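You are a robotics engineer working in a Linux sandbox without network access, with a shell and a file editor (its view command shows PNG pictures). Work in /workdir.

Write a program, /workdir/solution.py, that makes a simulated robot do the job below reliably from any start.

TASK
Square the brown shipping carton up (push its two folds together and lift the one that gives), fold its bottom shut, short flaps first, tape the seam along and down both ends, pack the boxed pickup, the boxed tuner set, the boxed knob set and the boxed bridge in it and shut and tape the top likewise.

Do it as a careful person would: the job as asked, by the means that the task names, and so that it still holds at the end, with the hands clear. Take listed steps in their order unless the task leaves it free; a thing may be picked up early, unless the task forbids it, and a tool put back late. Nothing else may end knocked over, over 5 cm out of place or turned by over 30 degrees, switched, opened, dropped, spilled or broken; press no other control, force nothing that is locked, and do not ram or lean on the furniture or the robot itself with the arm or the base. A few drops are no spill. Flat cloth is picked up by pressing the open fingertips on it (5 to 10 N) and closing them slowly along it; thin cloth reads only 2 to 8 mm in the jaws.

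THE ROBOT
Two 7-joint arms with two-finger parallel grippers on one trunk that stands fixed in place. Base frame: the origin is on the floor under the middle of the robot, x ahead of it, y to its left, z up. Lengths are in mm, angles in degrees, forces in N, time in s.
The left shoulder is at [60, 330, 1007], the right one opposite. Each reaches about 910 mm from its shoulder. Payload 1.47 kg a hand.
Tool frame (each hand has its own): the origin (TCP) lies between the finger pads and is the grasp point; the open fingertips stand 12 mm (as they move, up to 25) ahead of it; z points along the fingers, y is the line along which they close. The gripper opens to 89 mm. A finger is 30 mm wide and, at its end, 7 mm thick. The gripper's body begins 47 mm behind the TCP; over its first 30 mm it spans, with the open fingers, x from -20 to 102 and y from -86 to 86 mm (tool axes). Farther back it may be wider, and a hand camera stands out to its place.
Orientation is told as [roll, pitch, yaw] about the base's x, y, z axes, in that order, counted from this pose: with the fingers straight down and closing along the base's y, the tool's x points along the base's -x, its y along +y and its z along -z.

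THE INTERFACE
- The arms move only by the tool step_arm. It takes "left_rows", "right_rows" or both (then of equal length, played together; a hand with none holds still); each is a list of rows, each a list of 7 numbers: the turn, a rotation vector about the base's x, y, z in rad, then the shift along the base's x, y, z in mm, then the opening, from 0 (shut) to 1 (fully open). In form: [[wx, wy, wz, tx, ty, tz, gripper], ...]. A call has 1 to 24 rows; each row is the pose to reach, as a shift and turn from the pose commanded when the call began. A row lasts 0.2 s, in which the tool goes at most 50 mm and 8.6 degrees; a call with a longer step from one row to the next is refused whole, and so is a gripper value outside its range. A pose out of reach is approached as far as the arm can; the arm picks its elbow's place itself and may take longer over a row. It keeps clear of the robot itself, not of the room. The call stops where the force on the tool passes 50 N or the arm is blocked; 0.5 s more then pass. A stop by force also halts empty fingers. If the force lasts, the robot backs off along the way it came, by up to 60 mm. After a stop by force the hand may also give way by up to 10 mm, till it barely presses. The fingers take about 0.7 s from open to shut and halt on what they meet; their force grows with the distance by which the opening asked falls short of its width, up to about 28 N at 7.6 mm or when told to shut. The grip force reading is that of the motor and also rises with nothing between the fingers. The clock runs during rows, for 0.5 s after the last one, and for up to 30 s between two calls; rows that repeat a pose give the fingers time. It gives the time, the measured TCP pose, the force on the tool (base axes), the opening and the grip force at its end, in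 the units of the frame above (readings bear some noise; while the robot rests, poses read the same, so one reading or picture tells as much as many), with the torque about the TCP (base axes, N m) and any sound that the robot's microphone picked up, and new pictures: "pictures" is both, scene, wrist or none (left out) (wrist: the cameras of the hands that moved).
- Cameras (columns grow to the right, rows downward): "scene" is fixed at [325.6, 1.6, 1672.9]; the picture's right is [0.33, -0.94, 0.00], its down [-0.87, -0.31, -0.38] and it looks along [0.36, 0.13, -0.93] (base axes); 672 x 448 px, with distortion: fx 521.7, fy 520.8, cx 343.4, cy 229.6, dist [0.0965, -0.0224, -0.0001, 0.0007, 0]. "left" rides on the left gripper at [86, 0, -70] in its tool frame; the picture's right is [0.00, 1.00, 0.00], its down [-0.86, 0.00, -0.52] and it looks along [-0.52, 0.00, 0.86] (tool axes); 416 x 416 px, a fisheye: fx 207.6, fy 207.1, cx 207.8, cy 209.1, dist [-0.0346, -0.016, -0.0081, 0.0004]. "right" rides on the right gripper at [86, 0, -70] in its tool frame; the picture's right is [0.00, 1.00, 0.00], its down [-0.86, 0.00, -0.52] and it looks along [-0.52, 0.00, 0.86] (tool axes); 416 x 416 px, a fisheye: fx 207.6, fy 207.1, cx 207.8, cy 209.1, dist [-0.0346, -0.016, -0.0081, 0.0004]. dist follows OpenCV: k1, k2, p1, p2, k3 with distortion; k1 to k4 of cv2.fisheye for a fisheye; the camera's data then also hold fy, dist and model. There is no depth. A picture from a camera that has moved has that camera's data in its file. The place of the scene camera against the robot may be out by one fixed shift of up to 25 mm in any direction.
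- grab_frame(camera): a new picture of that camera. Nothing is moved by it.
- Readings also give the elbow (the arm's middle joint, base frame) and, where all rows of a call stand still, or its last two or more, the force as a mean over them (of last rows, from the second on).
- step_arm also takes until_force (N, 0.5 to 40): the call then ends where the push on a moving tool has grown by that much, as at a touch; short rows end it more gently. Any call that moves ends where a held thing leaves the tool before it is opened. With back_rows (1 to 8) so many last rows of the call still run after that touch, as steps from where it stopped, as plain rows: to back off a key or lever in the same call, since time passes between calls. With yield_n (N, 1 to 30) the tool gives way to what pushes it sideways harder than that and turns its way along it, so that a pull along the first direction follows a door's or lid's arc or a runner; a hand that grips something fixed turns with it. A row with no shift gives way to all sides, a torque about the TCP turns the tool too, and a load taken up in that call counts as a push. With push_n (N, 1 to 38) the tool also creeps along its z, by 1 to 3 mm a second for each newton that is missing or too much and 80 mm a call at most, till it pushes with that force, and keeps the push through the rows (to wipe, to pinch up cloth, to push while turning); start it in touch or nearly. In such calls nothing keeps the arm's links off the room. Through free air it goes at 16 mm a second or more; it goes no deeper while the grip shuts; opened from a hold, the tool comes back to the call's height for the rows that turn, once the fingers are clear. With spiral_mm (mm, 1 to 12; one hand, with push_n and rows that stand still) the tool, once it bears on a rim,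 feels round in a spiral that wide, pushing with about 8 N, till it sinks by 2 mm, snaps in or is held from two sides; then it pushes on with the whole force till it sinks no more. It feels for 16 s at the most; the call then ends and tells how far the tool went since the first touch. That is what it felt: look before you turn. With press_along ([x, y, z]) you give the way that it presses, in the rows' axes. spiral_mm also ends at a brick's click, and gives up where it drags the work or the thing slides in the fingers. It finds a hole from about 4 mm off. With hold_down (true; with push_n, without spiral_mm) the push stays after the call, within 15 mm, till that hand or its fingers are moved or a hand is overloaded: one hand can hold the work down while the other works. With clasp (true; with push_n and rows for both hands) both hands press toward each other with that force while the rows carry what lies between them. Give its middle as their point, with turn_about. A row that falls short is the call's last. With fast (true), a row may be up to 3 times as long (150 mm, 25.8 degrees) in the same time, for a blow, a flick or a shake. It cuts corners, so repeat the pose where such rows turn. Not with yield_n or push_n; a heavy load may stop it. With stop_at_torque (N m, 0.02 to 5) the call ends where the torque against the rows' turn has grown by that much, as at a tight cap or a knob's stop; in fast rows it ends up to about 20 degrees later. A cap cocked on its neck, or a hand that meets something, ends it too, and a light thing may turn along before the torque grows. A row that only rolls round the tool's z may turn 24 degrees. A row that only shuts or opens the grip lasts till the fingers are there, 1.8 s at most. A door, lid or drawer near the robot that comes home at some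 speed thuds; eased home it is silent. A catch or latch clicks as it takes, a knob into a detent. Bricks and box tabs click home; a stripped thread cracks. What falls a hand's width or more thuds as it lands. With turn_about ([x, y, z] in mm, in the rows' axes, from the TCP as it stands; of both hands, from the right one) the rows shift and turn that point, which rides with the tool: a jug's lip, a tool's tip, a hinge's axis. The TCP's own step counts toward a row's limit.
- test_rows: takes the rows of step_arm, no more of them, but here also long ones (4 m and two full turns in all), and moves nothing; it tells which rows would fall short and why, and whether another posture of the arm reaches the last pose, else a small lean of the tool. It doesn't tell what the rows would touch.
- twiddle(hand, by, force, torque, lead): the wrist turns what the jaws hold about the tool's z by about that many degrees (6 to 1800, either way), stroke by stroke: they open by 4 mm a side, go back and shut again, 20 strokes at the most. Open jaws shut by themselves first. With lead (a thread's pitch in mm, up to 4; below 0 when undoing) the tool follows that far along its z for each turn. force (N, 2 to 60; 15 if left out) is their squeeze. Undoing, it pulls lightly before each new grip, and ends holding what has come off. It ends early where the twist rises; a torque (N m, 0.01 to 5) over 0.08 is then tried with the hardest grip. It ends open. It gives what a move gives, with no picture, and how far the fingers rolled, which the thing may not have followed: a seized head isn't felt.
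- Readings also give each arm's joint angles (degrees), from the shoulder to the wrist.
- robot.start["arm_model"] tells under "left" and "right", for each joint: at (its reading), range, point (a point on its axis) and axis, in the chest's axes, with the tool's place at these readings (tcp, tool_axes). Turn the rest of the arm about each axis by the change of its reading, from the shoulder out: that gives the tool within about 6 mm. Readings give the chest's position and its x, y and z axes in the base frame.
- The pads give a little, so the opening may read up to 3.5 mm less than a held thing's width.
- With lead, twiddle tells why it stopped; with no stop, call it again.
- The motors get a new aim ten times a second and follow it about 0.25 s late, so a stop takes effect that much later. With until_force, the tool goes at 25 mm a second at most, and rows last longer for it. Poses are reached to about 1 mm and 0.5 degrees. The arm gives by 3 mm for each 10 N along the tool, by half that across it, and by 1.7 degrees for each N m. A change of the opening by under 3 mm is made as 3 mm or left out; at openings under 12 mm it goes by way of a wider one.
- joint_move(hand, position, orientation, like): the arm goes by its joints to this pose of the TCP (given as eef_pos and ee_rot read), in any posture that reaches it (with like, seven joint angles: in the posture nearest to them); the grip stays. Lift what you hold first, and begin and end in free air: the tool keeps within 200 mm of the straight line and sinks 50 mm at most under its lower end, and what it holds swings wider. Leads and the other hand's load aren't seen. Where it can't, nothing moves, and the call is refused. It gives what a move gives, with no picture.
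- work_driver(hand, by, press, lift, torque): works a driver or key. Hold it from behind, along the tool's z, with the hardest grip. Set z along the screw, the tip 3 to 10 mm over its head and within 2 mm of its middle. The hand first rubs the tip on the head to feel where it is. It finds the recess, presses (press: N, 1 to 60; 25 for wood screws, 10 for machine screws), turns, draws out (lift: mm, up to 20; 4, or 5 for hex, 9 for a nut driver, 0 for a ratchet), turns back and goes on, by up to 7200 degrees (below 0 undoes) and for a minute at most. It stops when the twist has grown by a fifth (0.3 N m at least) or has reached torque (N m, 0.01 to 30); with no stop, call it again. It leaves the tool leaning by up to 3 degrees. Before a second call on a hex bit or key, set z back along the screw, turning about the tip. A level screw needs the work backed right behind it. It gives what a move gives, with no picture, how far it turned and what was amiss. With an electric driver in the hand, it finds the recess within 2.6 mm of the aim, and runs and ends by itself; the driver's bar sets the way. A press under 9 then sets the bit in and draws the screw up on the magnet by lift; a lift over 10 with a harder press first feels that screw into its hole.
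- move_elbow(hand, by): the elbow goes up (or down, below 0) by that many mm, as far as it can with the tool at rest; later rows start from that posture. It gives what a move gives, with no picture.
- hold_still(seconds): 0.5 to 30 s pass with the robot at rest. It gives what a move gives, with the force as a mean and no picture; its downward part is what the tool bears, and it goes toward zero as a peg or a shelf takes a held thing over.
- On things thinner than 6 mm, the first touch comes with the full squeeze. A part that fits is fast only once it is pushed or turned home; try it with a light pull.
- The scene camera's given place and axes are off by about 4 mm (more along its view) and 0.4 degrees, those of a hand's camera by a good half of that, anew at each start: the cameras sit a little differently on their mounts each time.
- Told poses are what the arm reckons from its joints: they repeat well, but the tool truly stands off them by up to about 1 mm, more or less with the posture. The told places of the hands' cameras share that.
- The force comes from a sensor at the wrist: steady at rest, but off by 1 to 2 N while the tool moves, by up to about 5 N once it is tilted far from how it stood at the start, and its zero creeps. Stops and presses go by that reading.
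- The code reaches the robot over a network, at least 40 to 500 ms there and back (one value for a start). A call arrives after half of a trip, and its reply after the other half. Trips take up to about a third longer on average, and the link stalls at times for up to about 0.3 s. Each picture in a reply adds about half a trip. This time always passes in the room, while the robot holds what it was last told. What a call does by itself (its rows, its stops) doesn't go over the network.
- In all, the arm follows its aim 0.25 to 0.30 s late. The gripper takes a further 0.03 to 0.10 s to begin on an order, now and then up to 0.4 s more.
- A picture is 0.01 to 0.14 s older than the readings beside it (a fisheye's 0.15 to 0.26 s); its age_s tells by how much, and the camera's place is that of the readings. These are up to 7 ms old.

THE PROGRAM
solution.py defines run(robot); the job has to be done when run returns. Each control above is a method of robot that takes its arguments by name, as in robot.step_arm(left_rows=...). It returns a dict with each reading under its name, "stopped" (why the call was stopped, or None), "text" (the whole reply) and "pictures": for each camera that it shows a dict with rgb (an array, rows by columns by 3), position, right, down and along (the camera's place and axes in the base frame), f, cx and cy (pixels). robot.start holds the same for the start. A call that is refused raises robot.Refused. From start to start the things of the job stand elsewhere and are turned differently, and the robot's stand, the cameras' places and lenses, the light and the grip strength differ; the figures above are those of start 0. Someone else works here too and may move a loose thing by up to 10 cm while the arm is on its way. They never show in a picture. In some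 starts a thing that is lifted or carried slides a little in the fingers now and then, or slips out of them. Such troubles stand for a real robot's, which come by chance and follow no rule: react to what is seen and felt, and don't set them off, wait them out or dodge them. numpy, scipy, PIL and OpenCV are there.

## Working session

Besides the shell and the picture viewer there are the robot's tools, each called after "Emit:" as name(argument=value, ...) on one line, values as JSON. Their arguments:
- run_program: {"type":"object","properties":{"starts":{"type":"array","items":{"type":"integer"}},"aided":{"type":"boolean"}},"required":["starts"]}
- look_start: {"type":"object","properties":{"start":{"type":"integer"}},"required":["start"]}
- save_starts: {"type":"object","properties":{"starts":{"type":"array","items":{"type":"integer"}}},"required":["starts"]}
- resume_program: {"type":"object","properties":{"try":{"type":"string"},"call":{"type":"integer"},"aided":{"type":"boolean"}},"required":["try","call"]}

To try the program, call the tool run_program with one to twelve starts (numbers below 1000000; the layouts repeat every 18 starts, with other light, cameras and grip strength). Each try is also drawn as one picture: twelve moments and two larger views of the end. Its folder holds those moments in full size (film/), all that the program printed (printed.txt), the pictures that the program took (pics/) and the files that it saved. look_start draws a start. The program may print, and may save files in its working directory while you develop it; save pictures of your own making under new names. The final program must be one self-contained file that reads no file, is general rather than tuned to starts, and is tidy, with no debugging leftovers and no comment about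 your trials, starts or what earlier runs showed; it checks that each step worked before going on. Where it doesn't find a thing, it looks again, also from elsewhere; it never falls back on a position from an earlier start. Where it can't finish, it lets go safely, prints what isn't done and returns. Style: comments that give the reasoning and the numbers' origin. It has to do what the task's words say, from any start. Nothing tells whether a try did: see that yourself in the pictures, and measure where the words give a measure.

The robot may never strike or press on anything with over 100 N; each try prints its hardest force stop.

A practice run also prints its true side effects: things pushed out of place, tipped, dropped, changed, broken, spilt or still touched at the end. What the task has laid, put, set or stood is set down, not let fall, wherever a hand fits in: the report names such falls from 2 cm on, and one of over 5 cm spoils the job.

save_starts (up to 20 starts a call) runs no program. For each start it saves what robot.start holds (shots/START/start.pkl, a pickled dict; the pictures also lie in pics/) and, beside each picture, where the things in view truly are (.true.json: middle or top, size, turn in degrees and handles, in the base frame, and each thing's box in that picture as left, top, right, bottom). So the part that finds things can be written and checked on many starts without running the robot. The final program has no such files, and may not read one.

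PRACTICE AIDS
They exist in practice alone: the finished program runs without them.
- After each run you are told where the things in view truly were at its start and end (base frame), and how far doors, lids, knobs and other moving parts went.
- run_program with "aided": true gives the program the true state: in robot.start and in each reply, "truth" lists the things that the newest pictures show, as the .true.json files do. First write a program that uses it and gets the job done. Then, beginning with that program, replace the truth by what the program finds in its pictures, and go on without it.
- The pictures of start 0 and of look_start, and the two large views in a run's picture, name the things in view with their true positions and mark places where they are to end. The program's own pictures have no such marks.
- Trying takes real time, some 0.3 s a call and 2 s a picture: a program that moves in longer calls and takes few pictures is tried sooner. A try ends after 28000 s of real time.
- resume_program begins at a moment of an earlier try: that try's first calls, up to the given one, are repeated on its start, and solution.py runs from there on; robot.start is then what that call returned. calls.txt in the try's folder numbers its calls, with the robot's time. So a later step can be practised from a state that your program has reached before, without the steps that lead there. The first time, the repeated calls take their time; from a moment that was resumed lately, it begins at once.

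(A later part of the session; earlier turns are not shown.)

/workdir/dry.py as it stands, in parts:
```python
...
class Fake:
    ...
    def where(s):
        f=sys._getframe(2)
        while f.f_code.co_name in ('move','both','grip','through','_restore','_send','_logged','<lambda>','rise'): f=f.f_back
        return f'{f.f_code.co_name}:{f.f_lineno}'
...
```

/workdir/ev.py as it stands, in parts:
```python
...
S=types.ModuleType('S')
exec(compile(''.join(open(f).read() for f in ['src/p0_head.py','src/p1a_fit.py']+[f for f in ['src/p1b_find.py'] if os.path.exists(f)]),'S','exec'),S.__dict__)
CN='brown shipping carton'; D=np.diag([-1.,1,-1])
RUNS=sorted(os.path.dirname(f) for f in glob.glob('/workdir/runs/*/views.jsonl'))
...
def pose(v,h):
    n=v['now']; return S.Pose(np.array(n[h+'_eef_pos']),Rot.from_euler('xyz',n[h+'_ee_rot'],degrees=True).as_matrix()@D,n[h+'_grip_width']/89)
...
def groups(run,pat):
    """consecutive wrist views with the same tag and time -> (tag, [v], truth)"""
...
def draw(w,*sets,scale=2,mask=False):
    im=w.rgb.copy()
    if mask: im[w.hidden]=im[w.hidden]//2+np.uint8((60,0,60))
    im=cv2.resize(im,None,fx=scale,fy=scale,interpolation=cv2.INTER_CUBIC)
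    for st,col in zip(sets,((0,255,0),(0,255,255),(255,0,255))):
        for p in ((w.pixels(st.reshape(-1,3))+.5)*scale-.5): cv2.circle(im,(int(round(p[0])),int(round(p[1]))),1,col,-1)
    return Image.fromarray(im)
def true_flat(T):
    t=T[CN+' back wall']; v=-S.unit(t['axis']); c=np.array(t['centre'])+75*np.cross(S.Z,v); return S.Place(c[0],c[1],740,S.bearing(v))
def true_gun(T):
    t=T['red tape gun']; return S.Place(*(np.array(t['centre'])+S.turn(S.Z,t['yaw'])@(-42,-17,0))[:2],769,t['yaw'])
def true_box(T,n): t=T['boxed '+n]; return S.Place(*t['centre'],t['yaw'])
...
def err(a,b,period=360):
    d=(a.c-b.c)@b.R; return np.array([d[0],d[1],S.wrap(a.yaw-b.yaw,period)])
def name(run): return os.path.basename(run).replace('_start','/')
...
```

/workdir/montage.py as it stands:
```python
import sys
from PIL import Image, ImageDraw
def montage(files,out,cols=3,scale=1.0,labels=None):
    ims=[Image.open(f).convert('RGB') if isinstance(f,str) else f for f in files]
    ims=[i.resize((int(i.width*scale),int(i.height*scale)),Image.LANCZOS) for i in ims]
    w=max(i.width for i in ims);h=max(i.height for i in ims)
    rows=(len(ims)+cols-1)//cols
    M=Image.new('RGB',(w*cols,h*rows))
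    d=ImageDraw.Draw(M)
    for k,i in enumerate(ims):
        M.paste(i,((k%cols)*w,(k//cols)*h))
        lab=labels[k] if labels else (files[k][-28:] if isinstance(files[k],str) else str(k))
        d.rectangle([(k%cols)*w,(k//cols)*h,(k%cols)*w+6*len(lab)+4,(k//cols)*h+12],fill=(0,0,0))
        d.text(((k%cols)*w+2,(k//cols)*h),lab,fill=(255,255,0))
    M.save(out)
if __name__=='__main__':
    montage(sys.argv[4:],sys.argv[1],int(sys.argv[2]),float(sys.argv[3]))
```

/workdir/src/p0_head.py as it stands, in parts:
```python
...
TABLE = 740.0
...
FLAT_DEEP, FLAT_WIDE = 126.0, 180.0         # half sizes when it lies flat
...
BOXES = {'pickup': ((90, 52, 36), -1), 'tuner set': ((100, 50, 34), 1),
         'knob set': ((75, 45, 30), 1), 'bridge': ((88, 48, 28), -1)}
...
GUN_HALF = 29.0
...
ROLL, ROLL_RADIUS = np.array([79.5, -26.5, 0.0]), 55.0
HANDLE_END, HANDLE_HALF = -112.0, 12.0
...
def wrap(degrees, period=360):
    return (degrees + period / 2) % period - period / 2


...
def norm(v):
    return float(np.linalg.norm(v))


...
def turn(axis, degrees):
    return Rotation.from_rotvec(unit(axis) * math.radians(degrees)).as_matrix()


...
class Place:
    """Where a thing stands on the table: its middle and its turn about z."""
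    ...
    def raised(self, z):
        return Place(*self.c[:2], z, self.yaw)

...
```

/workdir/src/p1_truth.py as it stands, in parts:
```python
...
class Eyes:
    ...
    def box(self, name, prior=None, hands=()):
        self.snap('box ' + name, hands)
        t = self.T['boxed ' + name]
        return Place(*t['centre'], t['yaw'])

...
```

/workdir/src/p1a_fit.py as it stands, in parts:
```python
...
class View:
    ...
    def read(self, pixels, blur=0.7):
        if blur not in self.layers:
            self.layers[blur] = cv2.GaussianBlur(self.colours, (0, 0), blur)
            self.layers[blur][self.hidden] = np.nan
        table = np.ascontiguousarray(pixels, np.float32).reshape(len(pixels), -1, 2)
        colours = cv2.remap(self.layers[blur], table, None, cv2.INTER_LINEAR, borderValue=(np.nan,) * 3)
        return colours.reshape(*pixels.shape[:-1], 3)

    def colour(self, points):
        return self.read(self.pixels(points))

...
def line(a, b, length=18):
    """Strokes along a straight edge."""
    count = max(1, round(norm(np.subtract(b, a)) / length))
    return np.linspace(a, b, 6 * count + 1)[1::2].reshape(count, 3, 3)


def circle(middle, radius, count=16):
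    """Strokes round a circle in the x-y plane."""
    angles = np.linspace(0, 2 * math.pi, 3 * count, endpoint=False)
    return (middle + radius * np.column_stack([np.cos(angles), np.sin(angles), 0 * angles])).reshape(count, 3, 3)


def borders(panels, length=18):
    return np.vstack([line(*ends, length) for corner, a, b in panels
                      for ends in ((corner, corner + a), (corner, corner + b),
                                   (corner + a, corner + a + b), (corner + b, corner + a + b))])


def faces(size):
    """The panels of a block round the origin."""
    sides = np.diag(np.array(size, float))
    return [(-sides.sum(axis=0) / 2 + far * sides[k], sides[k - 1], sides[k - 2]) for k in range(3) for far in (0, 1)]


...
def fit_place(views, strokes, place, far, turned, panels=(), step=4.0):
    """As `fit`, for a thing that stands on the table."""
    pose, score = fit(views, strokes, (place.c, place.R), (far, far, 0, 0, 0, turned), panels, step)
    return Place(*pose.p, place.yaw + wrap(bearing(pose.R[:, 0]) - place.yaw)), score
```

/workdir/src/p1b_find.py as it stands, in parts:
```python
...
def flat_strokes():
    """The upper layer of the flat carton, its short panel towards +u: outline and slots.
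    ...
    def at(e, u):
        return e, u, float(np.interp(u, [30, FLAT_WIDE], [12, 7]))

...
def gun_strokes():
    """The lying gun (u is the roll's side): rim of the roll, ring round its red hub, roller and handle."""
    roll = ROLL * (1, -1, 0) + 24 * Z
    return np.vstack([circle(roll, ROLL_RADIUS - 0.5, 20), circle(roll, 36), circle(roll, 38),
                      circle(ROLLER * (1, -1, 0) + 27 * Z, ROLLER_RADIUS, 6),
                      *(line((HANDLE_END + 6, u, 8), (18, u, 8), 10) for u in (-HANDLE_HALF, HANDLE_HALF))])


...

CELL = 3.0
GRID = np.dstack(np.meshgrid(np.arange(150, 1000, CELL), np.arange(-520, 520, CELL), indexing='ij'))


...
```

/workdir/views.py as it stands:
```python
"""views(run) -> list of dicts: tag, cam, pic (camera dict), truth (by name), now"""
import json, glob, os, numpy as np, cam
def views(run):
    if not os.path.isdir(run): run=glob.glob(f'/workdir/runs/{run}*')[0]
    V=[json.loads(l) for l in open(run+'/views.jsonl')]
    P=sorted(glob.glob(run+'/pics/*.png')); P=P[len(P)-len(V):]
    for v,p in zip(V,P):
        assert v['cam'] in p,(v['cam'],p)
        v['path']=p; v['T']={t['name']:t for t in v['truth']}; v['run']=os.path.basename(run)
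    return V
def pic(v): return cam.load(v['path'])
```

View /workdir/tmp/a.png

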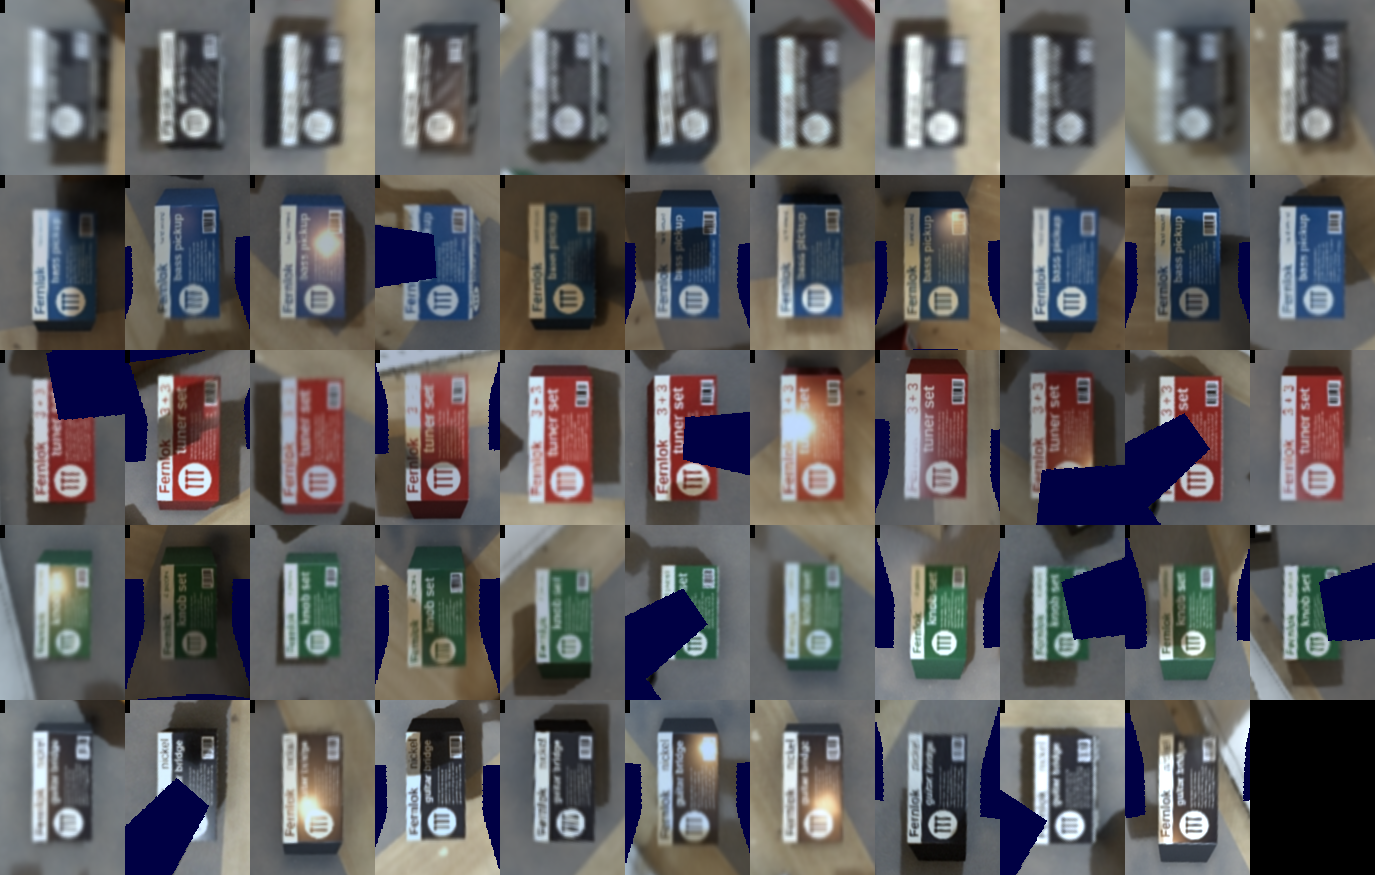

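```bash
cd /workdir && python3 - <<'E'
s=open('src/p1b_find.py').read()
s=s[:s.index('\n\nCELL = 3.0')]
s+='''

def box_strokes(size, printed):
    """A box's edges and, on its printed top, the white stripe and the round logo."""
    long, wide, high = size
    strokes = [borders(faces(size)[:4], 12)]
    if printed:
        strokes += [line((-long / 2, wide / 4, high / 2), (long / 2, wide / 4, high / 2), 12),
                    circle((0.32 * wide - long / 2, -wide / 8, high / 2), wide / 4, 10)]
    return np.vstack(strokes)


def ramp(values, low, high):
    return np.clip((values - low) / (high - low), 0, 1)


def ink(colours, name):
    """From 0 to 1, how much colours (against the mat's) are those of a box."""
    bright, warm, green = np.moveaxis(colours, -1, 0)
    inks = {'pickup': ramp(-warm, 0.15, 0.35), 'tuner set': ramp(-green, 0.08, 0.2),
            'knob set': ramp(green - 0.3 * warm, 0.08, 0.18)}
    # Shadows are dark too, but warm.
    return inks[name] if name in inks else ramp(-bright, 0, 0.3) * ramp(-warm, -0.3, -0.1) * (1 - np.max([*inks.values()], axis=0))


class Plan:
    """What the views show on a level plane round `middle`, as if seen from straight above."""
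    CELL = 3.0

    def __init__(self, views, middle, radius):
        self.points = middle + self.square(radius)
        colours = np.array([view.colour(self.points) for view in views])
        # Where views overlap, the one that sees the plane most finely counts most.
        weights = np.array([((view.at[2] - middle[2]) / np.linalg.norm(self.points - view.at, axis=2) ** 3) ** 2
                            for view in views])[..., None] * np.isfinite(colours)
        self.colours = np.nansum(colours * weights, axis=0) / np.where(weights.any(axis=0), weights.sum(axis=0), np.nan)
        self.bright, self.warm, self.green = np.moveaxis(self.colours, -1, 0)

    def square(self, radius):
        steps = self.CELL * np.arange(-(radius // self.CELL), radius // self.CELL + 1)
        return np.stack(np.broadcast_arrays(steps[:, None], steps, 0), axis=2)

    def match(self, terms, radius, yaws):
        """The place where a shape fits best, and its score.

        `terms(e, u)` lists (layer, region, weight): the layer's mean over that region of the shape counts so much.
        """
        best = -math.inf, None
        for yaw in yaws:
            e, u, _ = np.moveaxis(self.square(radius) @ turn(Z, yaw), -1, 0)
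            scores = sum(cv2.filter2D(np.nan_to_num(layer).astype(np.float32), -1, np.float32(weight * region / region.sum()),
                                      borderType=cv2.BORDER_CONSTANT) for layer, region, weight in terms(e, u))
            if scores.max() > best[0]:
                best = float(scores.max()), Place(*self.points.reshape(-1, 3)[scores.argmax()], yaw)
        return best[::-1]

    def match_block(self, layer, long, wide, yaws, band=12):
        """As `match`, for a rectangle that stands out in a layer from the band round it."""
        def terms(e, u):
            out = np.maximum(np.abs(e) - long / 2, np.abs(u) - wide / 2)
            return [(layer - 0.5, out < 0, 1), (layer - 0.5, (out > 0) & (out < band), -1)]
        return self.match(terms, math.hypot(long, wide) / 2 + 1.5 * band, yaws)


WORK = np.array([580.0, -30.0, TABLE])      # the middle of what both arms reach, and how far round it things are sought
WORK_RADIUS = 480


def mat_colour(view):
    """The grey mat shows a camera's colour cast: it is the coolest of the large areas before the robot."""
    colours = Plan([view], WORK, 220).colours.reshape(-1, 3)
    colours = colours[np.isfinite(colours[:, 0])]
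    return np.median(colours[np.abs(colours[:, 1] - np.percentile(colours[:, 1], 20)) < 0.1], axis=0)


def find_mat(views):
    plan = Plan(views, WORK, WORK_RADIUS)
    return plan.match_block(ramp(-plan.warm, -0.28, -0.12) * ramp(-plan.bright, -0.4, -0.25), 450, 650, [0])


def find_leaflet(views):
    """The middle of the line where the white leaflet stands on the table."""
    plan = Plan(views, WORK + (300, 0, 0), 400)
    white = ramp(plan.bright - plan.warm, 0.15, 0.4)
    return plan.match(lambda e, u: [(white, (np.abs(u) < 200) & (np.abs(e - 20 * s) < 20), s) for s in (1, -1)],
                      210, range(-16, 17, 2))


def find_flat(views):
    """The flat carton, with u towards its short upper panel."""
    plan = Plan(views, WORK + 10 * Z, WORK_RADIUS)
    rough, score = plan.match_block(ramp(plan.warm, 0.12, 0.28), 2 * FLAT_DEEP, 2 * FLAT_WIDE, range(-90, 90, 5))
    fits = [fit_place(views, flat_strokes(), Place(*rough.c[:2], TABLE, wrap(rough.yaw + half)), 12, 4) for half in (0, 180)]
    return max(fits, key=lambda pair: pair[1]) + (score, min(f[1] for f in fits))


def find_gun(views, middle=WORK, radius=WORK_RADIUS):
    plan = Plan(views, np.array([*middle[:2], TABLE + 48]), radius)
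    red = ramp(-plan.green, 0.08, 0.2)

    def terms(e, u):
        hub = np.hypot(e - ROLL[0], u + ROLL[1])
        handle = np.maximum(np.abs(e + 47) - 65, np.abs(u) - HANDLE_HALF)
        return [(red, (hub < 35) | (handle < 0), 1), (red, (np.abs(hub - 46) < 7) | (np.abs(handle - 12) < 6), -1)]

    rough, score = plan.match(terms, 150, range(-180, 180, 8))
    return fit_place(views, gun_strokes(), rough.raised(TABLE + GUN_HALF), 9, 6, step=3) + (score,)


def find_box(views, name, middle=WORK, radius=WORK_RADIUS):
    long, wide, high = size = BOXES[name][0]
    plan = Plan(views, np.array([*middle[:2], TABLE + high]), radius)
    dyed = ink(plan.colours, name)
    bright = np.nan_to_num(plan.bright)
    light = np.tanh((plan.bright - ndimage.gaussian_filter(bright, 5)) / 0.25)

    def terms(e, u):
        top = (np.abs(e) < long / 2) & (np.abs(u) < wide / 2)
        logo = np.hypot(e - 0.32 * wide + long / 2, u + wide / 8) < wide / 4
        dark = top & (u < wide / 4) & ~logo
        return [(light, top & (u > wide / 4), 0.3), (light, logo, 0.3), (dyed - 0.6 * light, dark, 1)]

    rough, score = plan.match(terms, 60, range(-180, 180, 12))
    return fit_place(views, box_strokes(size, True), rough.raised(TABLE + high / 2), 6, 8, faces(size), step=2) + (score,)
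'''
open('src/p1b_find.py','w').write(s)
E
cat > tmp/t10.py <<'E'
from ev import *
np.set_printoptions(precision=0,suppress=True,linewidth=250,sign=' ')
for run in RUNS[6:]:
    tag,V,T=groups(run,'flat')[0]
    W=[view(v) for v in V]; t0=time.time()
    s=f'{name(run):7s}'
    m,sc=S.find_mat(W); coil=T.get('wound copper coil')
    s+=f' mat {(m.c[:2]+(-225,325)-(np.array(coil["centre"][:2])-(265,175))) if coil else m} {sc:.2f}'
    l,sc=S.find_leaflet(W); s+=f' leaf {l} {sc:.2f}'
    p,a,b,c=S.find_flat(W); s+=f' flat {err(p,true_flat(T))} {a:.2f}/{c:.2f} {b:.2f}'
    p,a,b=S.find_gun(W); s+=f' gun {err(p,true_gun(T))} {a:.2f} {b:.2f}\n       '
    for n in S.BOXES:
        p,a,b=S.find_box(W,n); s+=f' {n[:4]} {err(p,true_box(T,n)) if "boxed "+n in T else p} {a:.2f} {b:.2f}'
    print(s,'t%.1f'%(time.time()-t0))
print([k for k in T if 'carton' not in k or 'leaf' in k])
E
time ./py tmp/t10.py
```

```text
039/0   mat (724, 75) turned 0 0.22 leaf (910, 39) turned 0 0.85 flat [-0.  2.  0.] 0.53/0.39 0.74 gun [-0. -2.  1.] 0.69 0.92
        pick [-0.  2. -0.] 0.68 1.43 tune [-1. -2.  0.] 0.67 1.28 knob [  55. -109.   -2.] 0.60 1.44 brid [-445.  -30.   79.] 0.34 1.41 t3.7
039/16  mat [-22.  86.] 0.25 leaf (838, -78) turned -8 0.68 flat [-0. -1.  0.] 0.51/0.36 0.71 gun [ 1. -4.  3.] 0.71 0.93
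        pick [-0. -1.  1.] 0.58 1.43 tune [ 1. -1.  1.] 0.59 1.14 knob [-228. -184.    9.] 0.54 1.41 brid [ -89. -387. -178.] 0.31 1.40 t3.7
039/4   mat [ -2. -15.] 0.36 leaf (871, -90) turned 6 0.94 flat [ 1. -2.  0.] 0.45/0.33 0.59 gun [-0.  0.  1.] 0.72 0.94
        pick [ 3. -2. -1.] 0.65 1.35 tune [ 0.  3. -0.] 0.64 1.33 knob [-1. -1. -0.] 0.56 1.47 brid [ 0.  0.  0.] 0.54 1.47 t3.6
039/6   mat [-6.  6.] 0.25 leaf (841, -141) turned 4 0.84 flat [-0.  1. -0.] 0.51/0.40 0.77 gun [-2.  1.  0.] 0.71 0.96
        pick [-1. -2.  2.] 0.60 1.29 tune [-0.  0.  1.] 0.68 1.35 knob [-2.  3. -0.] 0.58 1.41 brid [ 553.  577.   17.] 0.30 1.37 t3.6
040/1   mat [ 0.  5.] 0.29 leaf (850, -33) turned 4 0.94 flat [-0.  2.  0.] 0.54/0.40 0.65 gun [ 0.  0.  1.] 0.66 0.92
        pick [-2. -1.  0.] 0.63 1.30 tune [-1.  1.  1.] 0.63 1.18 knob [ 1. -1.  1.] 0.59 1.30 brid [  18. -514.  173.] 0.29 1.32 t3.5
040/10  mat [ 105.  111.] 0.24 leaf (850, -6) turned -12 0.92 flat [ 1. -1. -0.] 0.52/0.38 0.84 gun [-0. -2.  0.] 0.72 0.98
        pick [ 1.  1.  0.] 0.60 1.52 tune [ 1. -2. -1.] 0.64 1.39 knob [-263.   67.  118.] 0.57 1.43 brid [-467. -298.  109.] 0.31 1.33 t3.3
040/12  mat [ 93.  75.] 0.26 leaf (868, -102) turned 4 0.94 flat [ 1. -1.  0.] 0.54/0.38 0.87 gun [ 1. -2.  0.] 0.74 0.90
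        pick [ 1.  1.  0.] 0.67 1.38 tune [ 2.  2.  1.] 0.69 1.40 knob [ 211. -222.   75.] 0.59 1.42 brid [-0. -0. -1.] 0.70 1.34 t3.5
040/14  mat [ 213.    0.] 0.31 leaf (856, 96) turned -4 0.92 flat [ 0. -1. -0.] 0.47/0.36 0.59 gun [-1. -3.  1.] 0.67 0.95
        pick [-1. -0. -1.] 0.62 1.50 tune [-0.  4. -1.] 0.69 1.38 knob [-3. -0.  1.] 0.68 1.57 brid [-4.  3.  1.] 0.63 1.29 t3.7
040/15  mat (562, -99) turned 0 0.24 leaf (841, -15) turned 6 0.83 flat [-0. -0. -0.] 0.52/0.39 0.79 gun [-1. -3.  1.] 0.73 0.97
        pick [-3.  1. -0.] 0.62 1.15 tune [-0. -1. -1.] 0.70 1.27 knob [-1.  0. -2.] 0.61 1.38 brid [190. 570. -16.] 0.35 1.34 t3.5
040/17  mat [ 77.  71.] 0.31 leaf (958, 48) turned 0 0.98 flat [ 1.  0.  0.] 0.52/0.37 0.65 gun [ 1. -2.  0.] 0.75 0.90
        pick [-1.  1.  0.] 0.63 1.44 tune [-1.  1.  0.] 0.67 1.39 knob [-0. -1.  0.] 0.62 1.56 brid [-3. -0. -0.] 0.64 1.41 t3.7
040/2   mat [ 249.    8.] 0.32 leaf (859, -132) turned -4 0.94 flat [-0.  0. -0.] 0.48/0.34 0.64 gun [-1. -5.  2.] 0.67 0.95
        pick [-0. -3. -0.] 0.63 1.43 tune [-1. -2.  1.] 0.63 1.38 knob [ 0.  1. -2.] 0.61 1.60 brid [ 106. -640. -169.] 0.32 1.44 t3.7
040/3   mat [ -2. -73.] 0.37 leaf (757, 84) turned 0 0.92 flat [-0.  1. -0.] 0.46/0.36 0.57 gun [-2. -1.  0.] 0.67 0.96
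        pick [-2. -1. -1.] 0.62 1.18 tune [ 2.  1. -2.] 0.67 1.41 knob [-1.  1. -1.] 0.59 1.40 brid [-0.  2. -1.] 0.56 1.45 t3.8
040/4   mat [ -2. -15.] 0.36 leaf (871, -93) turned 6 0.94 flat [ 1. -2.  0.] 0.45/0.33 0.59 gun [-2.  1.  0.] 0.71 0.94
        pick [ 3. -1. -1.] 0.65 1.34 tune [ 1.  3. -0.] 0.65 1.35 knob [-1. -1. -0.] 0.57 1.45 brid [-2.  0.  1.] 0.56 1.47 t3.7
040/5   mat [ 80.  80.] 0.24 leaf (952, -186) turned -8 0.88 flat [-1. -1.  0.] 0.51/0.36 0.81 gun [ 1. -4.  4.] 0.69 0.95
        pick [-1. -0.  2.] 0.64 1.57 tune [ 2.  4.  0.] 0.64 1.32 knob [-266. -150.   93.] 0.61 1.51 brid [-307. -573. -173.] 0.37 1.39 t3.7
040/7   mat [-2. 57.] 0.27 leaf (877, -48) turned 0 0.92 flat [-1.  1. -0.] 0.49/0.36 0.80 gun [ 0. -3.  2.] 0.72 0.96
        pick [ 1. -1. -1.] 0.69 1.42 tune [ 1.  2.  2.] 0.67 1.44 knob [-0.  0. -1.] 0.67 1.59 brid [-595.  211.   62.] 0.29 1.42 t3.7
040/8   mat [-2. 83.] 0.22 leaf (862, -15) turned 0 0.87 flat [ 0.  0.  0.] 0.53/0.39 0.83 gun [ 0. -1.  0.] 0.74 0.87
        pick [-1.  0.  1.] 0.67 1.38 tune [ 1.  1. -3.] 0.69 1.48 knob [-0.  2. -2.] 0.58 1.33 brid [-285.  388.   72.] 0.26 1.40 t3.5
['boxed pickup', 'boxed tuner set', 'boxed knob set', 'boxed bridge', 'red tape gun', 'wound copper coil', 'flat ceramic magnet']
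real	1m1.570s
user	1m0.201s
sys	0m0.726s
```

```bash
cd /workdir && python3 - <<'E'
s=open('src/p1b_find.py').read()
s=s.replace("green - 0.3 * warm","green - 0.3 * np.abs(warm)")
s=s[:s.index('class Plan:')]
s+='''class Plan:
    """What views show of an area (its corners) on the level z, as if seen from straight above."""
    CELL = 3.0

    def __init__(self, views, area, z):
        self.points = self.grid(*area) + z * Z
        colours = np.array([view.colour(self.points) for view in views])
        # Where views overlap, the one that sees the plane most finely counts most.
        weights = np.array([((view.at[2] - z) / np.linalg.norm(self.points - view.at, axis=2) ** 3) ** 2
                            for view in views])[..., None] * np.isfinite(colours)
        self.colours = np.nansum(colours * weights, axis=0) / np.where(weights.any(axis=0), weights.sum(axis=0), np.nan)
        self.bright, self.warm, self.green = np.moveaxis(self.colours, -1, 0)

    def grid(self, low, high):
        xs, ys = (np.arange(a, b + 1, self.CELL) for a, b in zip(low, high))
        return np.stack(np.broadcast_arrays(xs[:, None], ys, 0), axis=2)

    def match(self, terms, radius, yaws, count=1):
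        """The best few (place, score) for a shape.

        `terms(e, u)` lists (layer, region, weight): the layer's mean over that region
        of the shape counts so much. What no view shows counts as 0.
        """
        scores, half = [], self.CELL * math.ceil(radius / self.CELL)
        for yaw in yaws:
            e, u, _ = np.moveaxis(self.grid((-half, -half), (half, half)) @ turn(Z, yaw), -1, 0)
            scores.append(sum(cv2.filter2D(np.float32(np.nan_to_num(layer)), -1, np.float32(weight * region / region.sum()),
                                           borderType=cv2.BORDER_CONSTANT) for layer, region, weight in terms(e, u)))
        best, turned = np.max(scores, axis=0), np.argmax(scores, axis=0)
        peaks = sorted(zip(*np.nonzero(best == ndimage.maximum_filter(best, 7))), key=lambda cell: -best[cell])
        return [(Place(*self.points[cell], yaws[turned[cell]]), float(best[cell])) for cell in peaks[:count]]

    def match_block(self, layer, long, wide, yaws, count=1):
        """As `match`, for a rectangle at whose outline a layer steps from 1 down to 0."""
        def terms(e, u):
            out = np.maximum(np.abs(e) - long / 2, np.abs(u) - wide / 2)
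            return [(layer - 0.5, np.abs(out + 8 * s) < 8, s) for s in (1, -1)]
        return self.match(terms, math.hypot(long, wide) / 2 + 24, yaws, count)


def around(place, radius):
    return place.c[:2] - radius, place.c[:2] + radius


def best_of(fits):
    return max(fits, key=lambda found: found[1])


REACHED = (180, -560), (1000, 480)      # the area that the arms reach, with a margin
MAT_DEEP, MAT_WIDE = 225.0, 325.0       # half sizes


def mat_colour(view):
    """The grey mat shows a camera's colour cast: it is the coolest of the large areas before the robot."""
    colours = Plan([view], ((380, -250), (780, 200)), TABLE).colours.reshape(-1, 3)
    colours = colours[np.isfinite(colours[:, 0])]
    return np.median(colours[np.abs(colours[:, 1] - np.percentile(colours[:, 1], 20)) < 0.1], axis=0)


def find_mat(views):
    plan = Plan(views, REACHED, TABLE)
    return plan.match_block(ramp(-plan.warm, -0.28, -0.12), 2 * MAT_DEEP, 2 * MAT_WIDE, [0])[0]


def find_leaflet(views, mat):
    """The middle of the line where the white leaflet stands behind the mat."""
    plan = Plan(views, ((mat.c[0] + 100, mat.c[1] - 400), (mat.c[0] + 550, mat.c[1] + 450)), TABLE)
    white = ramp(plan.bright - plan.warm, 0.15, 0.4)
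    return plan.match(lambda e, u: [(white, (np.abs(u) < 200) & (np.abs(e - 12 * s) < 12), s) for s in (1, -1)],
                      205, range(-20, 21, 2))[0]


def find_flat(views, area):
    """The flat carton, with u towards its short upper panel."""
    plan = Plan(views, area, TABLE + 10)
    return best_of(fit_place(views, flat_strokes(), Place(*rough.c[:2], TABLE, wrap(rough.yaw + half)), 12, 4)
                   for rough, _ in plan.match_block(ramp(plan.warm, 0.12, 0.28), 2 * FLAT_DEEP, 2 * FLAT_WIDE, range(-90, 90, 4), 2)
                   for half in (0, 180))


def find_gun(views, area):
    plan = Plan(views, area, TABLE + 48)
    red = ramp(-plan.green, 0.08, 0.2)

    def terms(e, u):
        hub = np.hypot(e - ROLL[0], u + ROLL[1])
        handle = np.maximum(np.abs(e + 47) - 65, np.abs(u) - HANDLE_HALF)
        return [(red, (hub < 35) | (handle < 0), 1), (red, (np.abs(hub - 46) < 7) | (np.abs(handle - 12) < 6), -1)]

    rough, _ = plan.match(terms, 150, range(-180, 180, 5))[0]
    return fit_place(views, gun_strokes(), rough.raised(TABLE + GUN_HALF), 9, 6, step=3)


def find_box(views, area, name):
    long, wide, high = size = BOXES[name][0]
    plan = Plan(views, area, TABLE + high)
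    dyed = ink(plan.colours, name)
    light = np.tanh((plan.bright - ndimage.gaussian_filter(np.nan_to_num(plan.bright), 5)) / 0.25)

    def terms(e, u):
        top = (np.abs(e) < long / 2) & (np.abs(u) < wide / 2)
        logo = np.hypot(e - 0.32 * wide + long / 2, u + wide / 8) < wide / 4
        dark = top & (u < wide / 4) & ~logo
        return [(light, top & (u > wide / 4), 0.3), (light, logo, 0.3), (dyed - 0.6 * light, dark, 1)]

    fits = []
    for rough, likeness in plan.match(terms, 57, range(-180, 180, 12), 3):
        place, score = fit_place(views, box_strokes(size, True), rough.raised(TABLE + high / 2), 6, 8, faces(size), step=2)
        fits.append((place, score * likeness, score, likeness))
    return sorted(fits, key=lambda f: -f[1])
'''
open('src/p1b_find.py','w').write(s)
E
cat > tmp/t10.py <<'E'
from ev import *
np.set_printoptions(precision=0,suppress=True,linewidth=250,sign=' ')
for run in RUNS[6:]:
    tag,V,T=groups(run,'flat')[0]
    W=[view(v) for v in V]; t0=time.time()
    s=f'{name(run):7s}'
    m,sc=S.find_mat(W); coil=T.get('wound copper coil')
    s+=f' mat {(m.c[:2]+(-225,325)-(np.array(coil["centre"][:2])-(265,175))) if coil else m} {sc:.2f}'
    l,sc=S.find_leaflet(W,m); s+=f' leaf {l} {sc:.2f}'
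    A=(m.c[:2]-(250,345),(l.c[0]+30,m.c[1]+325+130))
    p,a=S.find_flat(W,A); s+=f' flat {err(p,true_flat(T))} {a:.2f}'
    p,a=S.find_gun(W,A); s+=f' gun {err(p,true_gun(T))} {a:.2f}\n       '
    for n in S.BOXES:
        F=S.find_box(W,A,n); p,c,a,b=F[0]; s+=f' {n[:4]} {err(p,true_box(T,n)) if "boxed "+n in T else p} {a:.2f}*{b:.2f}={c:.2f}>{F[1][1]:.2f}'
    print(s,'t%.1f'%(time.time()-t0))
E
time ./py tmp/t10.py
```

```text
039/0   mat (663, -2) turned 0 0.39 leaf (910, 39) turned 0 0.90 flat [-1.  2.  0.] 0.52 gun [-0. -2.  1.] 0.70
        pick [-0.  2. -0.] 0.69*1.45=1.00>0.25 tune [-2. -1.  1.] 0.67*1.31=0.87>0.48 knob [-1.  1. -0.] 0.64*1.38=0.88>0.44 brid [ 1. -1.  2.] 0.59*1.27=0.75>0.41 t2.8
039/16  mat [-2.  6.] 0.29 leaf (841, -72) turned -6 0.58 flat [-0. -1.  0.] 0.51 gun [ 1. -6.  2.] 0.71
        pick [-0. -1.  1.] 0.57*1.45=0.83>0.29 tune [ 1. -1.  1.] 0.58*1.15=0.67>0.54 knob [ 1.  2.  0.] 0.57*1.18=0.67>0.42 brid [ 2.  3. -0.] 0.55*1.13=0.63>0.41 t2.6
039/4   mat [  0. -11.] 0.42 leaf (871, -90) turned 6 0.92 flat [ 1. -2.  0.] 0.45 gun [-1. -0. -1.] 0.72
        pick [ 3. -2. -1.] 0.64*1.35=0.86>0.27 tune [ 0.  3. -0.] 0.64*1.34=0.86>0.48 knob [-1. -1. -0.] 0.56*1.38=0.77>0.44 brid [ 0.  0.  0.] 0.54*1.41=0.77>0.32 t3.0
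039/6   mat [-1. -2.] 0.42 leaf (841, -147) turned 4 0.92 flat [-0.  1. -0.] 0.51 gun [-2.  0.  0.] 0.71
        pick [-1. -3.  2.] 0.60*1.30=0.78>0.26 tune [ 1. -0.  2.] 0.68*1.35=0.92>0.46 knob [-2.  3. -0.] 0.58*1.32=0.77>0.49 brid [-2.  0. -1.] 0.66*1.23=0.82>0.29 t2.9
040/1   mat [-1.  0.] 0.46 leaf (850, -39) turned 4 0.93 flat [-0.  2.  0.] 0.54 gun [ 0.  0.  1.] 0.67
        pick [-2. -2. -1.] 0.64*1.29=0.83>0.26 tune [-1.  1.  1.] 0.63*1.17=0.74>0.49 knob [ 1. -1.  1.] 0.60*1.25=0.75>0.38 brid [-2.  4.  2.] 0.56*1.19=0.67>0.24 t2.9
040/10  mat [ -1. -11.] 0.38 leaf (847, -24) turned -12 0.92 flat [ 1. -1. -0.] 0.52 gun [-1. -2.  0.] 0.72
        pick [ 1.  1.  0.] 0.61*1.53=0.93>0.42 tune [ 1. -2. -1.] 0.64*1.38=0.89>0.47 knob [ 1.  1.  0.] 0.58*0.97=0.56>0.45 brid [ 2.  1. -0.] 0.59*1.32=0.78>0.32 t2.9
040/12  mat [ -1. -11.] 0.41 leaf (868, -99) turned 4 0.93 flat [ 1. -1.  0.] 0.54 gun [ 1. -2.  0.] 0.74
        pick [ 0.  1.  1.] 0.67*1.38=0.93>0.26 tune [ 2.  2.  1.] 0.68*1.39=0.95>0.43 knob [-3.  1.  0.] 0.65*1.24=0.81>0.54 brid [-0. -0. -1.] 0.70*1.36=0.95>0.35 t2.8
040/14  mat [-1.  1.] 0.46 leaf (856, 93) turned -4 0.92 flat [ 0. -0. -0.] 0.48 gun [-1. -4.  1.] 0.67
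        pick [-2.  0. -0.] 0.63*1.48=0.93>0.34 tune [-0.  4. -1.] 0.68*1.39=0.95>0.47 knob [-3. -0.  1.] 0.68*1.46=0.99>0.31 brid [-4.  3.  1.] 0.63*1.30=0.82>0.23 t2.8
040/15  mat (564, -113) turned 0 0.43 leaf (841, -15) turned 6 0.87 flat [-0. -0. -0.] 0.52 gun [-1. -3.  1.] 0.73
        pick [-3.  1. -0.] 0.62*1.11=0.69>0.30 tune [-0. -1. -1.] 0.70*1.28=0.89>0.45 knob [-1.  0. -3.] 0.61*1.32=0.80>0.42 brid [-2.  2.  0.] 0.63*1.10=0.69>0.64 t2.8
040/17  mat [ 1. -3.] 0.42 leaf (958, 45) turned 0 0.97 flat [ 0.  0.  0.] 0.52 gun [ 1. -2.  1.] 0.73
        pick [-1.  1.  0.] 0.63*1.43=0.90>0.30 tune [-1.  1.  0.] 0.65*1.38=0.90>0.51 knob [-0. -1.  0.] 0.62*1.46=0.90>0.52 brid [-3. -0. -0.] 0.64*1.40=0.90>0.29 t2.8
040/2   mat [-4.  6.] 0.31 leaf (856, -153) turned -4 0.94 flat [-1.  0. -0.] 0.48 gun [-0. -5.  2.] 0.67
        pick [-0. -3. -0.] 0.63*1.45=0.92>0.35 tune [-1. -1.  1.] 0.63*1.40=0.88>0.51 knob [ 0.  1. -1.] 0.61*1.40=0.85>0.31 brid [ 1. -1.  1.] 0.52*1.27=0.66>0.48 t2.8
040/3   mat [-3.  0.] 0.44 leaf (760, 84) turned 0 0.98 flat [-0.  1. -0.] 0.46 gun [-2. -0.  0.] 0.67
        pick [-1. -1. -1.] 0.62*1.15=0.71>0.39 tune [ 2.  1. -2.] 0.66*1.39=0.92>0.48 knob [-1.  1. -1.] 0.59*1.33=0.78>0.43 brid [-0.  1. -1.] 0.56*1.41=0.79>0.32 t2.8
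040/4   mat [  0. -11.] 0.42 leaf (871, -93) turned 6 0.92 flat [ 1. -2.  0.] 0.45 gun [-1. -0. -1.] 0.72
        pick [ 3. -2. -1.] 0.65*1.35=0.88>0.26 tune [ 1.  3. -0.] 0.64*1.35=0.87>0.48 knob [-1. -1. -0.] 0.57*1.39=0.79>0.43 brid [-2. -0.  1.] 0.56*1.39=0.77>0.31 t2.7
040/5   mat [-2.  6.] 0.26 leaf (952, -186) turned -8 0.92 flat [-1. -2. -0.] 0.51 gun [ 1. -5.  3.] 0.70
        pick [-1. -0.  2.] 0.63*1.57=0.99>0.35 tune [ 2.  4.  0.] 0.64*1.31=0.83>0.56 knob [ 2.  2.  2.] 0.59*1.24=0.74>0.47 brid [ 3. -0.  0.] 0.61*1.32=0.80>0.34 t2.8
040/7   mat [ 0.  1.] 0.34 leaf (877, -51) turned 0 0.94 flat [-1.  1. -0.] 0.50 gun [ 0. -3.  2.] 0.72
        pick [ 1. -1. -1.] 0.69*1.44=1.00>0.35 tune [ 1.  2.  2.] 0.67*1.43=0.96>0.51 knob [ 0.  0. -1.] 0.67*1.44=0.97>0.49 brid [-0.  0. -0.] 0.62*1.39=0.86>0.42 t2.9
040/8   mat [ 0.  0.] 0.48 leaf (862, -15) turned 0 0.90 flat [ 0. -0.  0.] 0.53 gun [ 0. -0.  1.] 0.72
        pick [-1.  0.  1.] 0.67*1.34=0.90>0.37 tune [ 1.  1. -3.] 0.70*1.54=1.07>0.43 knob [-0.  2. -2.] 0.58*1.19=0.69>0.48 brid [ 1. -3. -2.] 0.66*1.29=0.85>0.52 t2.8
real	0m48.359s
user	0m47.944s
sys	0m0.306s
```

```bash
cd /workdir && python3 - <<'E'
s=open('src/p1b_find.py').read()
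old=s[s.index('def ink('):s.index('class Plan:')]
new='''def ink(colours, name):
    """1 where colours (against the mat's) are those of this box, -1 where they are another's."""
    bright, warm, green = np.moveaxis(colours, -1, 0)
    inks = {'pickup': ramp(-warm, 0.2, 0.4), 'tuner set': ramp(-green, 0.08, 0.2),
            'knob set': ramp(green - 0.3 * np.abs(warm), 0.06, 0.16)}
    black = ramp(-bright, 0, 0.3) * ramp(-warm, -0.3, -0.1)        # shadows are dark too, but warm
    own, others = inks.pop(name, black), np.max([*inks.values()], axis=0)
    return own * (1 - others) - others


'''
s=s.replace(old,new)
open('src/p1b_find.py','w').write(s)
E
./py tmp/t10.py | grep -o "brid.*\|knob [^b]*" | paste - - - - | cut -c1-200
cat > tmp/t11.py <<'E'
from ev import *
np.set_printoptions(precision=1,suppress=True,linewidth=250,sign=' ')
R={}
for run in RUNS[6:]:
    for tag,V,T in groups(run,'box .*'):
        n=tag[4:]; W=[view(v) for v in V]; t=true_box(T,n); t0=time.time()
        F=S.find_box(W,S.around(t,130),n); p,c,a,b=F[0]; e=err(p,t); z=pose(V[0],V[0]['cam']).p[2]
        R.setdefault(n+(' low' if z<860 else ' high'),[]).append([*e,c,F[1][1],time.time()-t0])
        if np.abs(e).max()>2.5 or c<.6 or F[1][1]>.45: print(name(run),tag,round(z),e,f'{a:.2f}*{b:.2f}={c:.2f}>{F[1][1]:.2f}')
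for k,a in R.items():
    a=np.array(a); print(k,len(a),'mean',a.mean(0)[:3],'sd',a.std(0)[:3],'max',np.abs(a).max(0)[:3],'score %.2f %.2f'%(a[:,3].min(),a[:,3].mean()),'2nd %.2f'%a[:,4].max(),'t %.2f'%a[:,5].mean())
E
./py tmp/t11.py
```

```text
knob [-1.  1. -0.] 0.64*1.42=0.90>0.44 	brid [ 1. -1.  2.] 0.59*1.27=0.75>0.41 t2.9	knob [ 1.  3.  1.] 0.57*1.10=0.63>0.39 	brid [ 2.  3. -0.] 0.55*1.16=0.64>0.41 t2.6
knob [-1. -1. -0.] 0.56*1.39=0.78>0.44 	brid [ 0.  0.  0.] 0.54*1.42=0.77>0.32 t2.9	knob [-2.  3. -0.] 0.58*1.39=0.80>0.49 	brid [-2.  0. -1.] 0.66*1.23=0.82>0.27 t2.8
knob [ 1. -1.  1.] 0.60*1.23=0.74>0.29 	brid [-2.  4.  2.] 0.56*1.19=0.67>0.24 t3.0	knob [ 1.  1.  0.] 0.58*1.12=0.64>0.45 	brid [ 2.  1. -0.] 0.59*1.32=0.78>0.24 t3.0
knob [-3.  1.  0.] 0.65*1.26=0.82>0.54 	brid [-0. -0. -1.] 0.70*1.36=0.96>0.35 t3.0	knob [-3. -0.  1.] 0.68*1.46=0.99>0.31 	brid [-4.  3.  1.] 0.63*1.30=0.82>0.23 t3.2
knob [-1.  0. -3.] 0.61*1.37=0.83>0.47 	brid [-2.  2.  0.] 0.63*1.10=0.69>0.34 t2.9	knob [-0. -1.  0.] 0.62*1.47=0.91>0.53 	brid [-3. -0. -0.] 0.64*1.40=0.90>0.29 t3.0
knob [ 0.  1. -2.] 0.61*1.37=0.83>0.31 	brid [ 1. -1.  1.] 0.52*1.29=0.67>0.49 t2.9	knob [-1.  1. -1.] 0.59*1.41=0.83>0.38 	brid [-0.  1. -1.] 0.56*1.42=0.79>0.32 t3.1
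knob [-1. -1. -0.] 0.57*1.41=0.80>0.43 	brid [-2. -0.  1.] 0.56*1.39=0.77>0.31 t3.1	knob [ 2.  2.  2.] 0.59*1.15=0.68>0.52 	brid [ 3. -0.  0.] 0.61*1.34=0.81>0.33 t3.0
knob [ 0.  0. -1.] 0.67*1.40=0.94>0.49 	brid [-0.  0. -0.] 0.62*1.41=0.87>0.42 t2.8	knob [-0.  2. -2.] 0.58*1.22=0.72>0.49 	brid [-0. -3. -2.] 0.67*1.30=0.87>0.52 t2.8
039/16 box pickup 813 [ -1.1  -6.6 -10.2] 0.38*1.15=0.43>0.22
039/16 box tuner set 889 [-3.7 -2.2 -0.4] 0.67*1.25=0.83>0.30
039/16 box tuner set 812 [ 0.3 -0.4 -0.7] 0.64*0.78=0.49>0.22
039/16 box knob set 890 [  0.1  -5.5 -17.3] 0.38*0.95=0.36>0.19
039/16 box knob set 808 [ 3.2 -1.6 -1.2] 0.64*1.39=0.89>0.24
039/6 box pickup 1000 [ 3.9  0.7 -0.3] 0.57*0.80=0.45>0.23
039/6 box pickup 813 [ -3.3 -10.2 -19.2] 0.28*0.77=0.22>0.19
039/6 box bridge 827 [23.7 -8.2 -2.8] 0.41*1.03=0.42>0.28
040/1 box pickup 890 [ -3.5 -18.  -37.1] 0.36*0.50=0.18>0.15
040/1 box pickup 814 [19.2 -1.2 -0.5] 0.43*0.92=0.39>0.21
040/10 box tuner set 812 [-0.1  0.   0.2] 0.64*1.43=0.92>0.48
040/10 box knob set 890 [ 0.5  0.9 -0.6] 0.70*1.09=0.76>0.47
040/10 box knob set 890 [ 0.5  1.1 -1.4] 0.70*1.08=0.75>0.48
040/10 box knob set 890 [-0.   1.4 -1.4] 0.70*1.10=0.77>0.45
040/10 box knob set 890 [ 0.9  0.6 -1.4] 0.70*1.10=0.77>0.49
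040/12 box knob set 892 [ -1.7  -7.5 -19.3] 0.40*0.78=0.31>0.20
040/12 box knob set 809 [-3.2  1.1  0.8] 0.57*1.22=0.70>0.07
040/12 box bridge 890 [   8.7   36.3 -179.7] 0.31*0.84=0.26>0.07
040/14 box tuner set 812 [ 2.4  2.6 -0.6] 0.65*1.41=0.91>0.22
040/14 box knob set 889 [-3.1 -0.3 -0.2] 0.67*1.32=0.88>0.28
040/14 box knob set 810 [-4.9 -0.5  0.1] 0.56*1.12=0.62>0.24
040/17 box tuner set 890 [-0.4  2.6  0.7] 0.72*1.46=1.05>0.35
040/17 box tuner set 1000 [ 0.5  2.9  1. ] 0.69*1.46=1.01>0.25
040/17 box tuner set 812 [-67.1 -11.  178.3] 0.37*0.74=0.28>0.20
040/17 box knob set 891 [ 0.3 -0.5 -2. ] 0.67*0.53=0.36>0.18
040/17 box knob set 829 [ 33.9  34.5  62.1] 0.34*0.44=0.15>0.06
040/17 box knob set 891 [ 0.1 -1.  -1.3] 0.63*0.82=0.51>0.16
040/17 box knob set 827 [ 0.6 -0.6 -0.8] 0.63*0.40=0.25>0.15
040/17 box knob set 808 [  36.1   12.   143.4] 0.19*0.65=0.12>0.11
040/17 box knob set 1000 [-1.2 -2.8  0.3] 0.64*1.31=0.83>0.12
040/17 box knob set 808 [-0.9 -0.3 -0.9] 0.66*0.84=0.56>0.15
040/17 box bridge 891 [ 1.  -1.6 -0.4] 0.72*1.40=1.01>0.48
040/2 box pickup 889 [ -0.4   4.9 172.9] 0.41*0.40=0.16>0.12
040/2 box pickup 813 [-1.3  1.4 -0.4] 0.70*0.64=0.45>0.20
040/2 box tuner set 891 [-0.1  0.9 -0.2] 0.68*0.72=0.49>0.13
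040/2 box bridge 891 [ 0.7  0.4 -0.5] 0.58*0.73=0.42>0.30
040/2 box bridge 808 [ -36.7  -32.2 -113.5] 0.42*0.80=0.34>0.26
040/3 box bridge 890 [ 0.3  0.3 -0.6] 0.61*0.78=0.48>0.11
040/3 box bridge 805 [-1.1  0.4 -0.6] 0.70*0.81=0.57>0.24
040/5 box tuner set 833 [ 1.3  0.9  0.1] 0.72*0.70=0.51>0.30
040/5 box knob set 890 [-1.1  1.1 -0.7] 0.73*0.66=0.48>0.20
040/5 box knob set 829 [-40.2  10.  178.8] 0.37*0.46=0.17>0.13
040/5 box bridge 806 [-0.2  0.7 -0.7] 0.69*1.36=0.94>0.46
040/7 box tuner set 1000 [ 0.9 -2.8 -1.7] 0.75*1.49=1.12>0.28
040/7 box tuner set 832 [ 8.3 -0.4  6.2] 0.45*0.66=0.30>0.26
040/7 box tuner set 812 [-0.6 -1.7  0.3] 0.71*1.45=1.03>0.51
040/7 box bridge 827 [ 1.   1.2 -1. ] 0.57*0.96=0.55>0.26
040/7 box bridge 891 [-0.5  1.5  0.3] 0.65*1.15=0.75>0.45
040/8 box knob set 890 [-0.7  0.4 -0.8] 0.71*0.81=0.57>0.22
040/8 box knob set 829 [ 3.4  5.5 -1.2] 0.68*0.98=0.67>0.26
040/8 box knob set 891 [-0.4  0.7 -0.9] 0.66*0.61=0.41>0.26
040/8 box bridge 891 [-1.4 -0.9 -1. ] 0.65*0.83=0.54>0.16
pickup high 18 mean [-0.8 -0.4  7.2] sd [  1.6   4.5  41.1] max [   3.9   18.   172.9] score 0.16 0.80 2nd 0.31 t 0.14
pickup low 16 mean [ 0.6 -0.5 -2.2] sd [ 4.9  3.2  5. ] max [ 19.2  10.2  19.2] score 0.22 0.80 2nd 0.41 t 0.15
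tuner set high 24 mean [ 0.   0.5 -0.4] sd [ 1.4  1.4  0.6] max [ 3.7  2.9  1.7] score 0.49 0.98 2nd 0.39 t 0.14
tuner set low 18 mean [-2.9 -0.4 10. ] sd [ 15.7   2.8  40.8] max [  67.1   11.   178.3] score 0.28 0.78 2nd 0.51 t 0.14
knob set high 27 mean [-0.2 -0.3 -2.1] sd [ 1.   2.1  4.6] max [  3.1   7.5  19.3] score 0.31 0.68 2nd 0.49 t 0.13
knob set low 23 mean [  1.3   2.8  16.2] sd [ 13.3   7.5  46.8] max [  40.2   34.5  178.8] score 0.12 0.63 2nd 0.45 t 0.13
bridge high 14 mean [  0.9   3.  -13.1] sd [  2.3   9.3  46.2] max [   8.7   36.3  179.7] score 0.26 0.71 2nd 0.48 t 0.13
bridge low 12 mean [ -1.   -3.1 -10.2] sd [ 12.6   9.1  31.2] max [  36.7   32.2  113.5] score 0.34 0.74 2nd 0.46 t 0.14
```

```bash
cd /workdir && cat > tmp/t12.py <<'E'
from ev import *
ims=[];L=[]
for run in RUNS[6:]:
    for tag,V,T in groups(run,'box .*'):
        n=tag[4:]; W=[view(v) for v in V]; t=true_box(T,n)
        F=S.find_box(W,S.around(t,130),n); p,c,a,b=F[0]; e=err(p,t); z=pose(V[0],V[0]['cam']).p[2]
        if np.abs(e).max()>4.5:
            ims.append(draw(W[0],t.c+S.borders(S.faces(S.BOXES[n][0]),30)@t.R.T,scale=1,mask=True).crop((60,40,356,336))); L.append(f'{name(run)} {n} {z:.0f}')
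montage(ims,'tmp/a.png',5,labels=L)
E
./py tmp/t12.py
```

```text
(no output)
```

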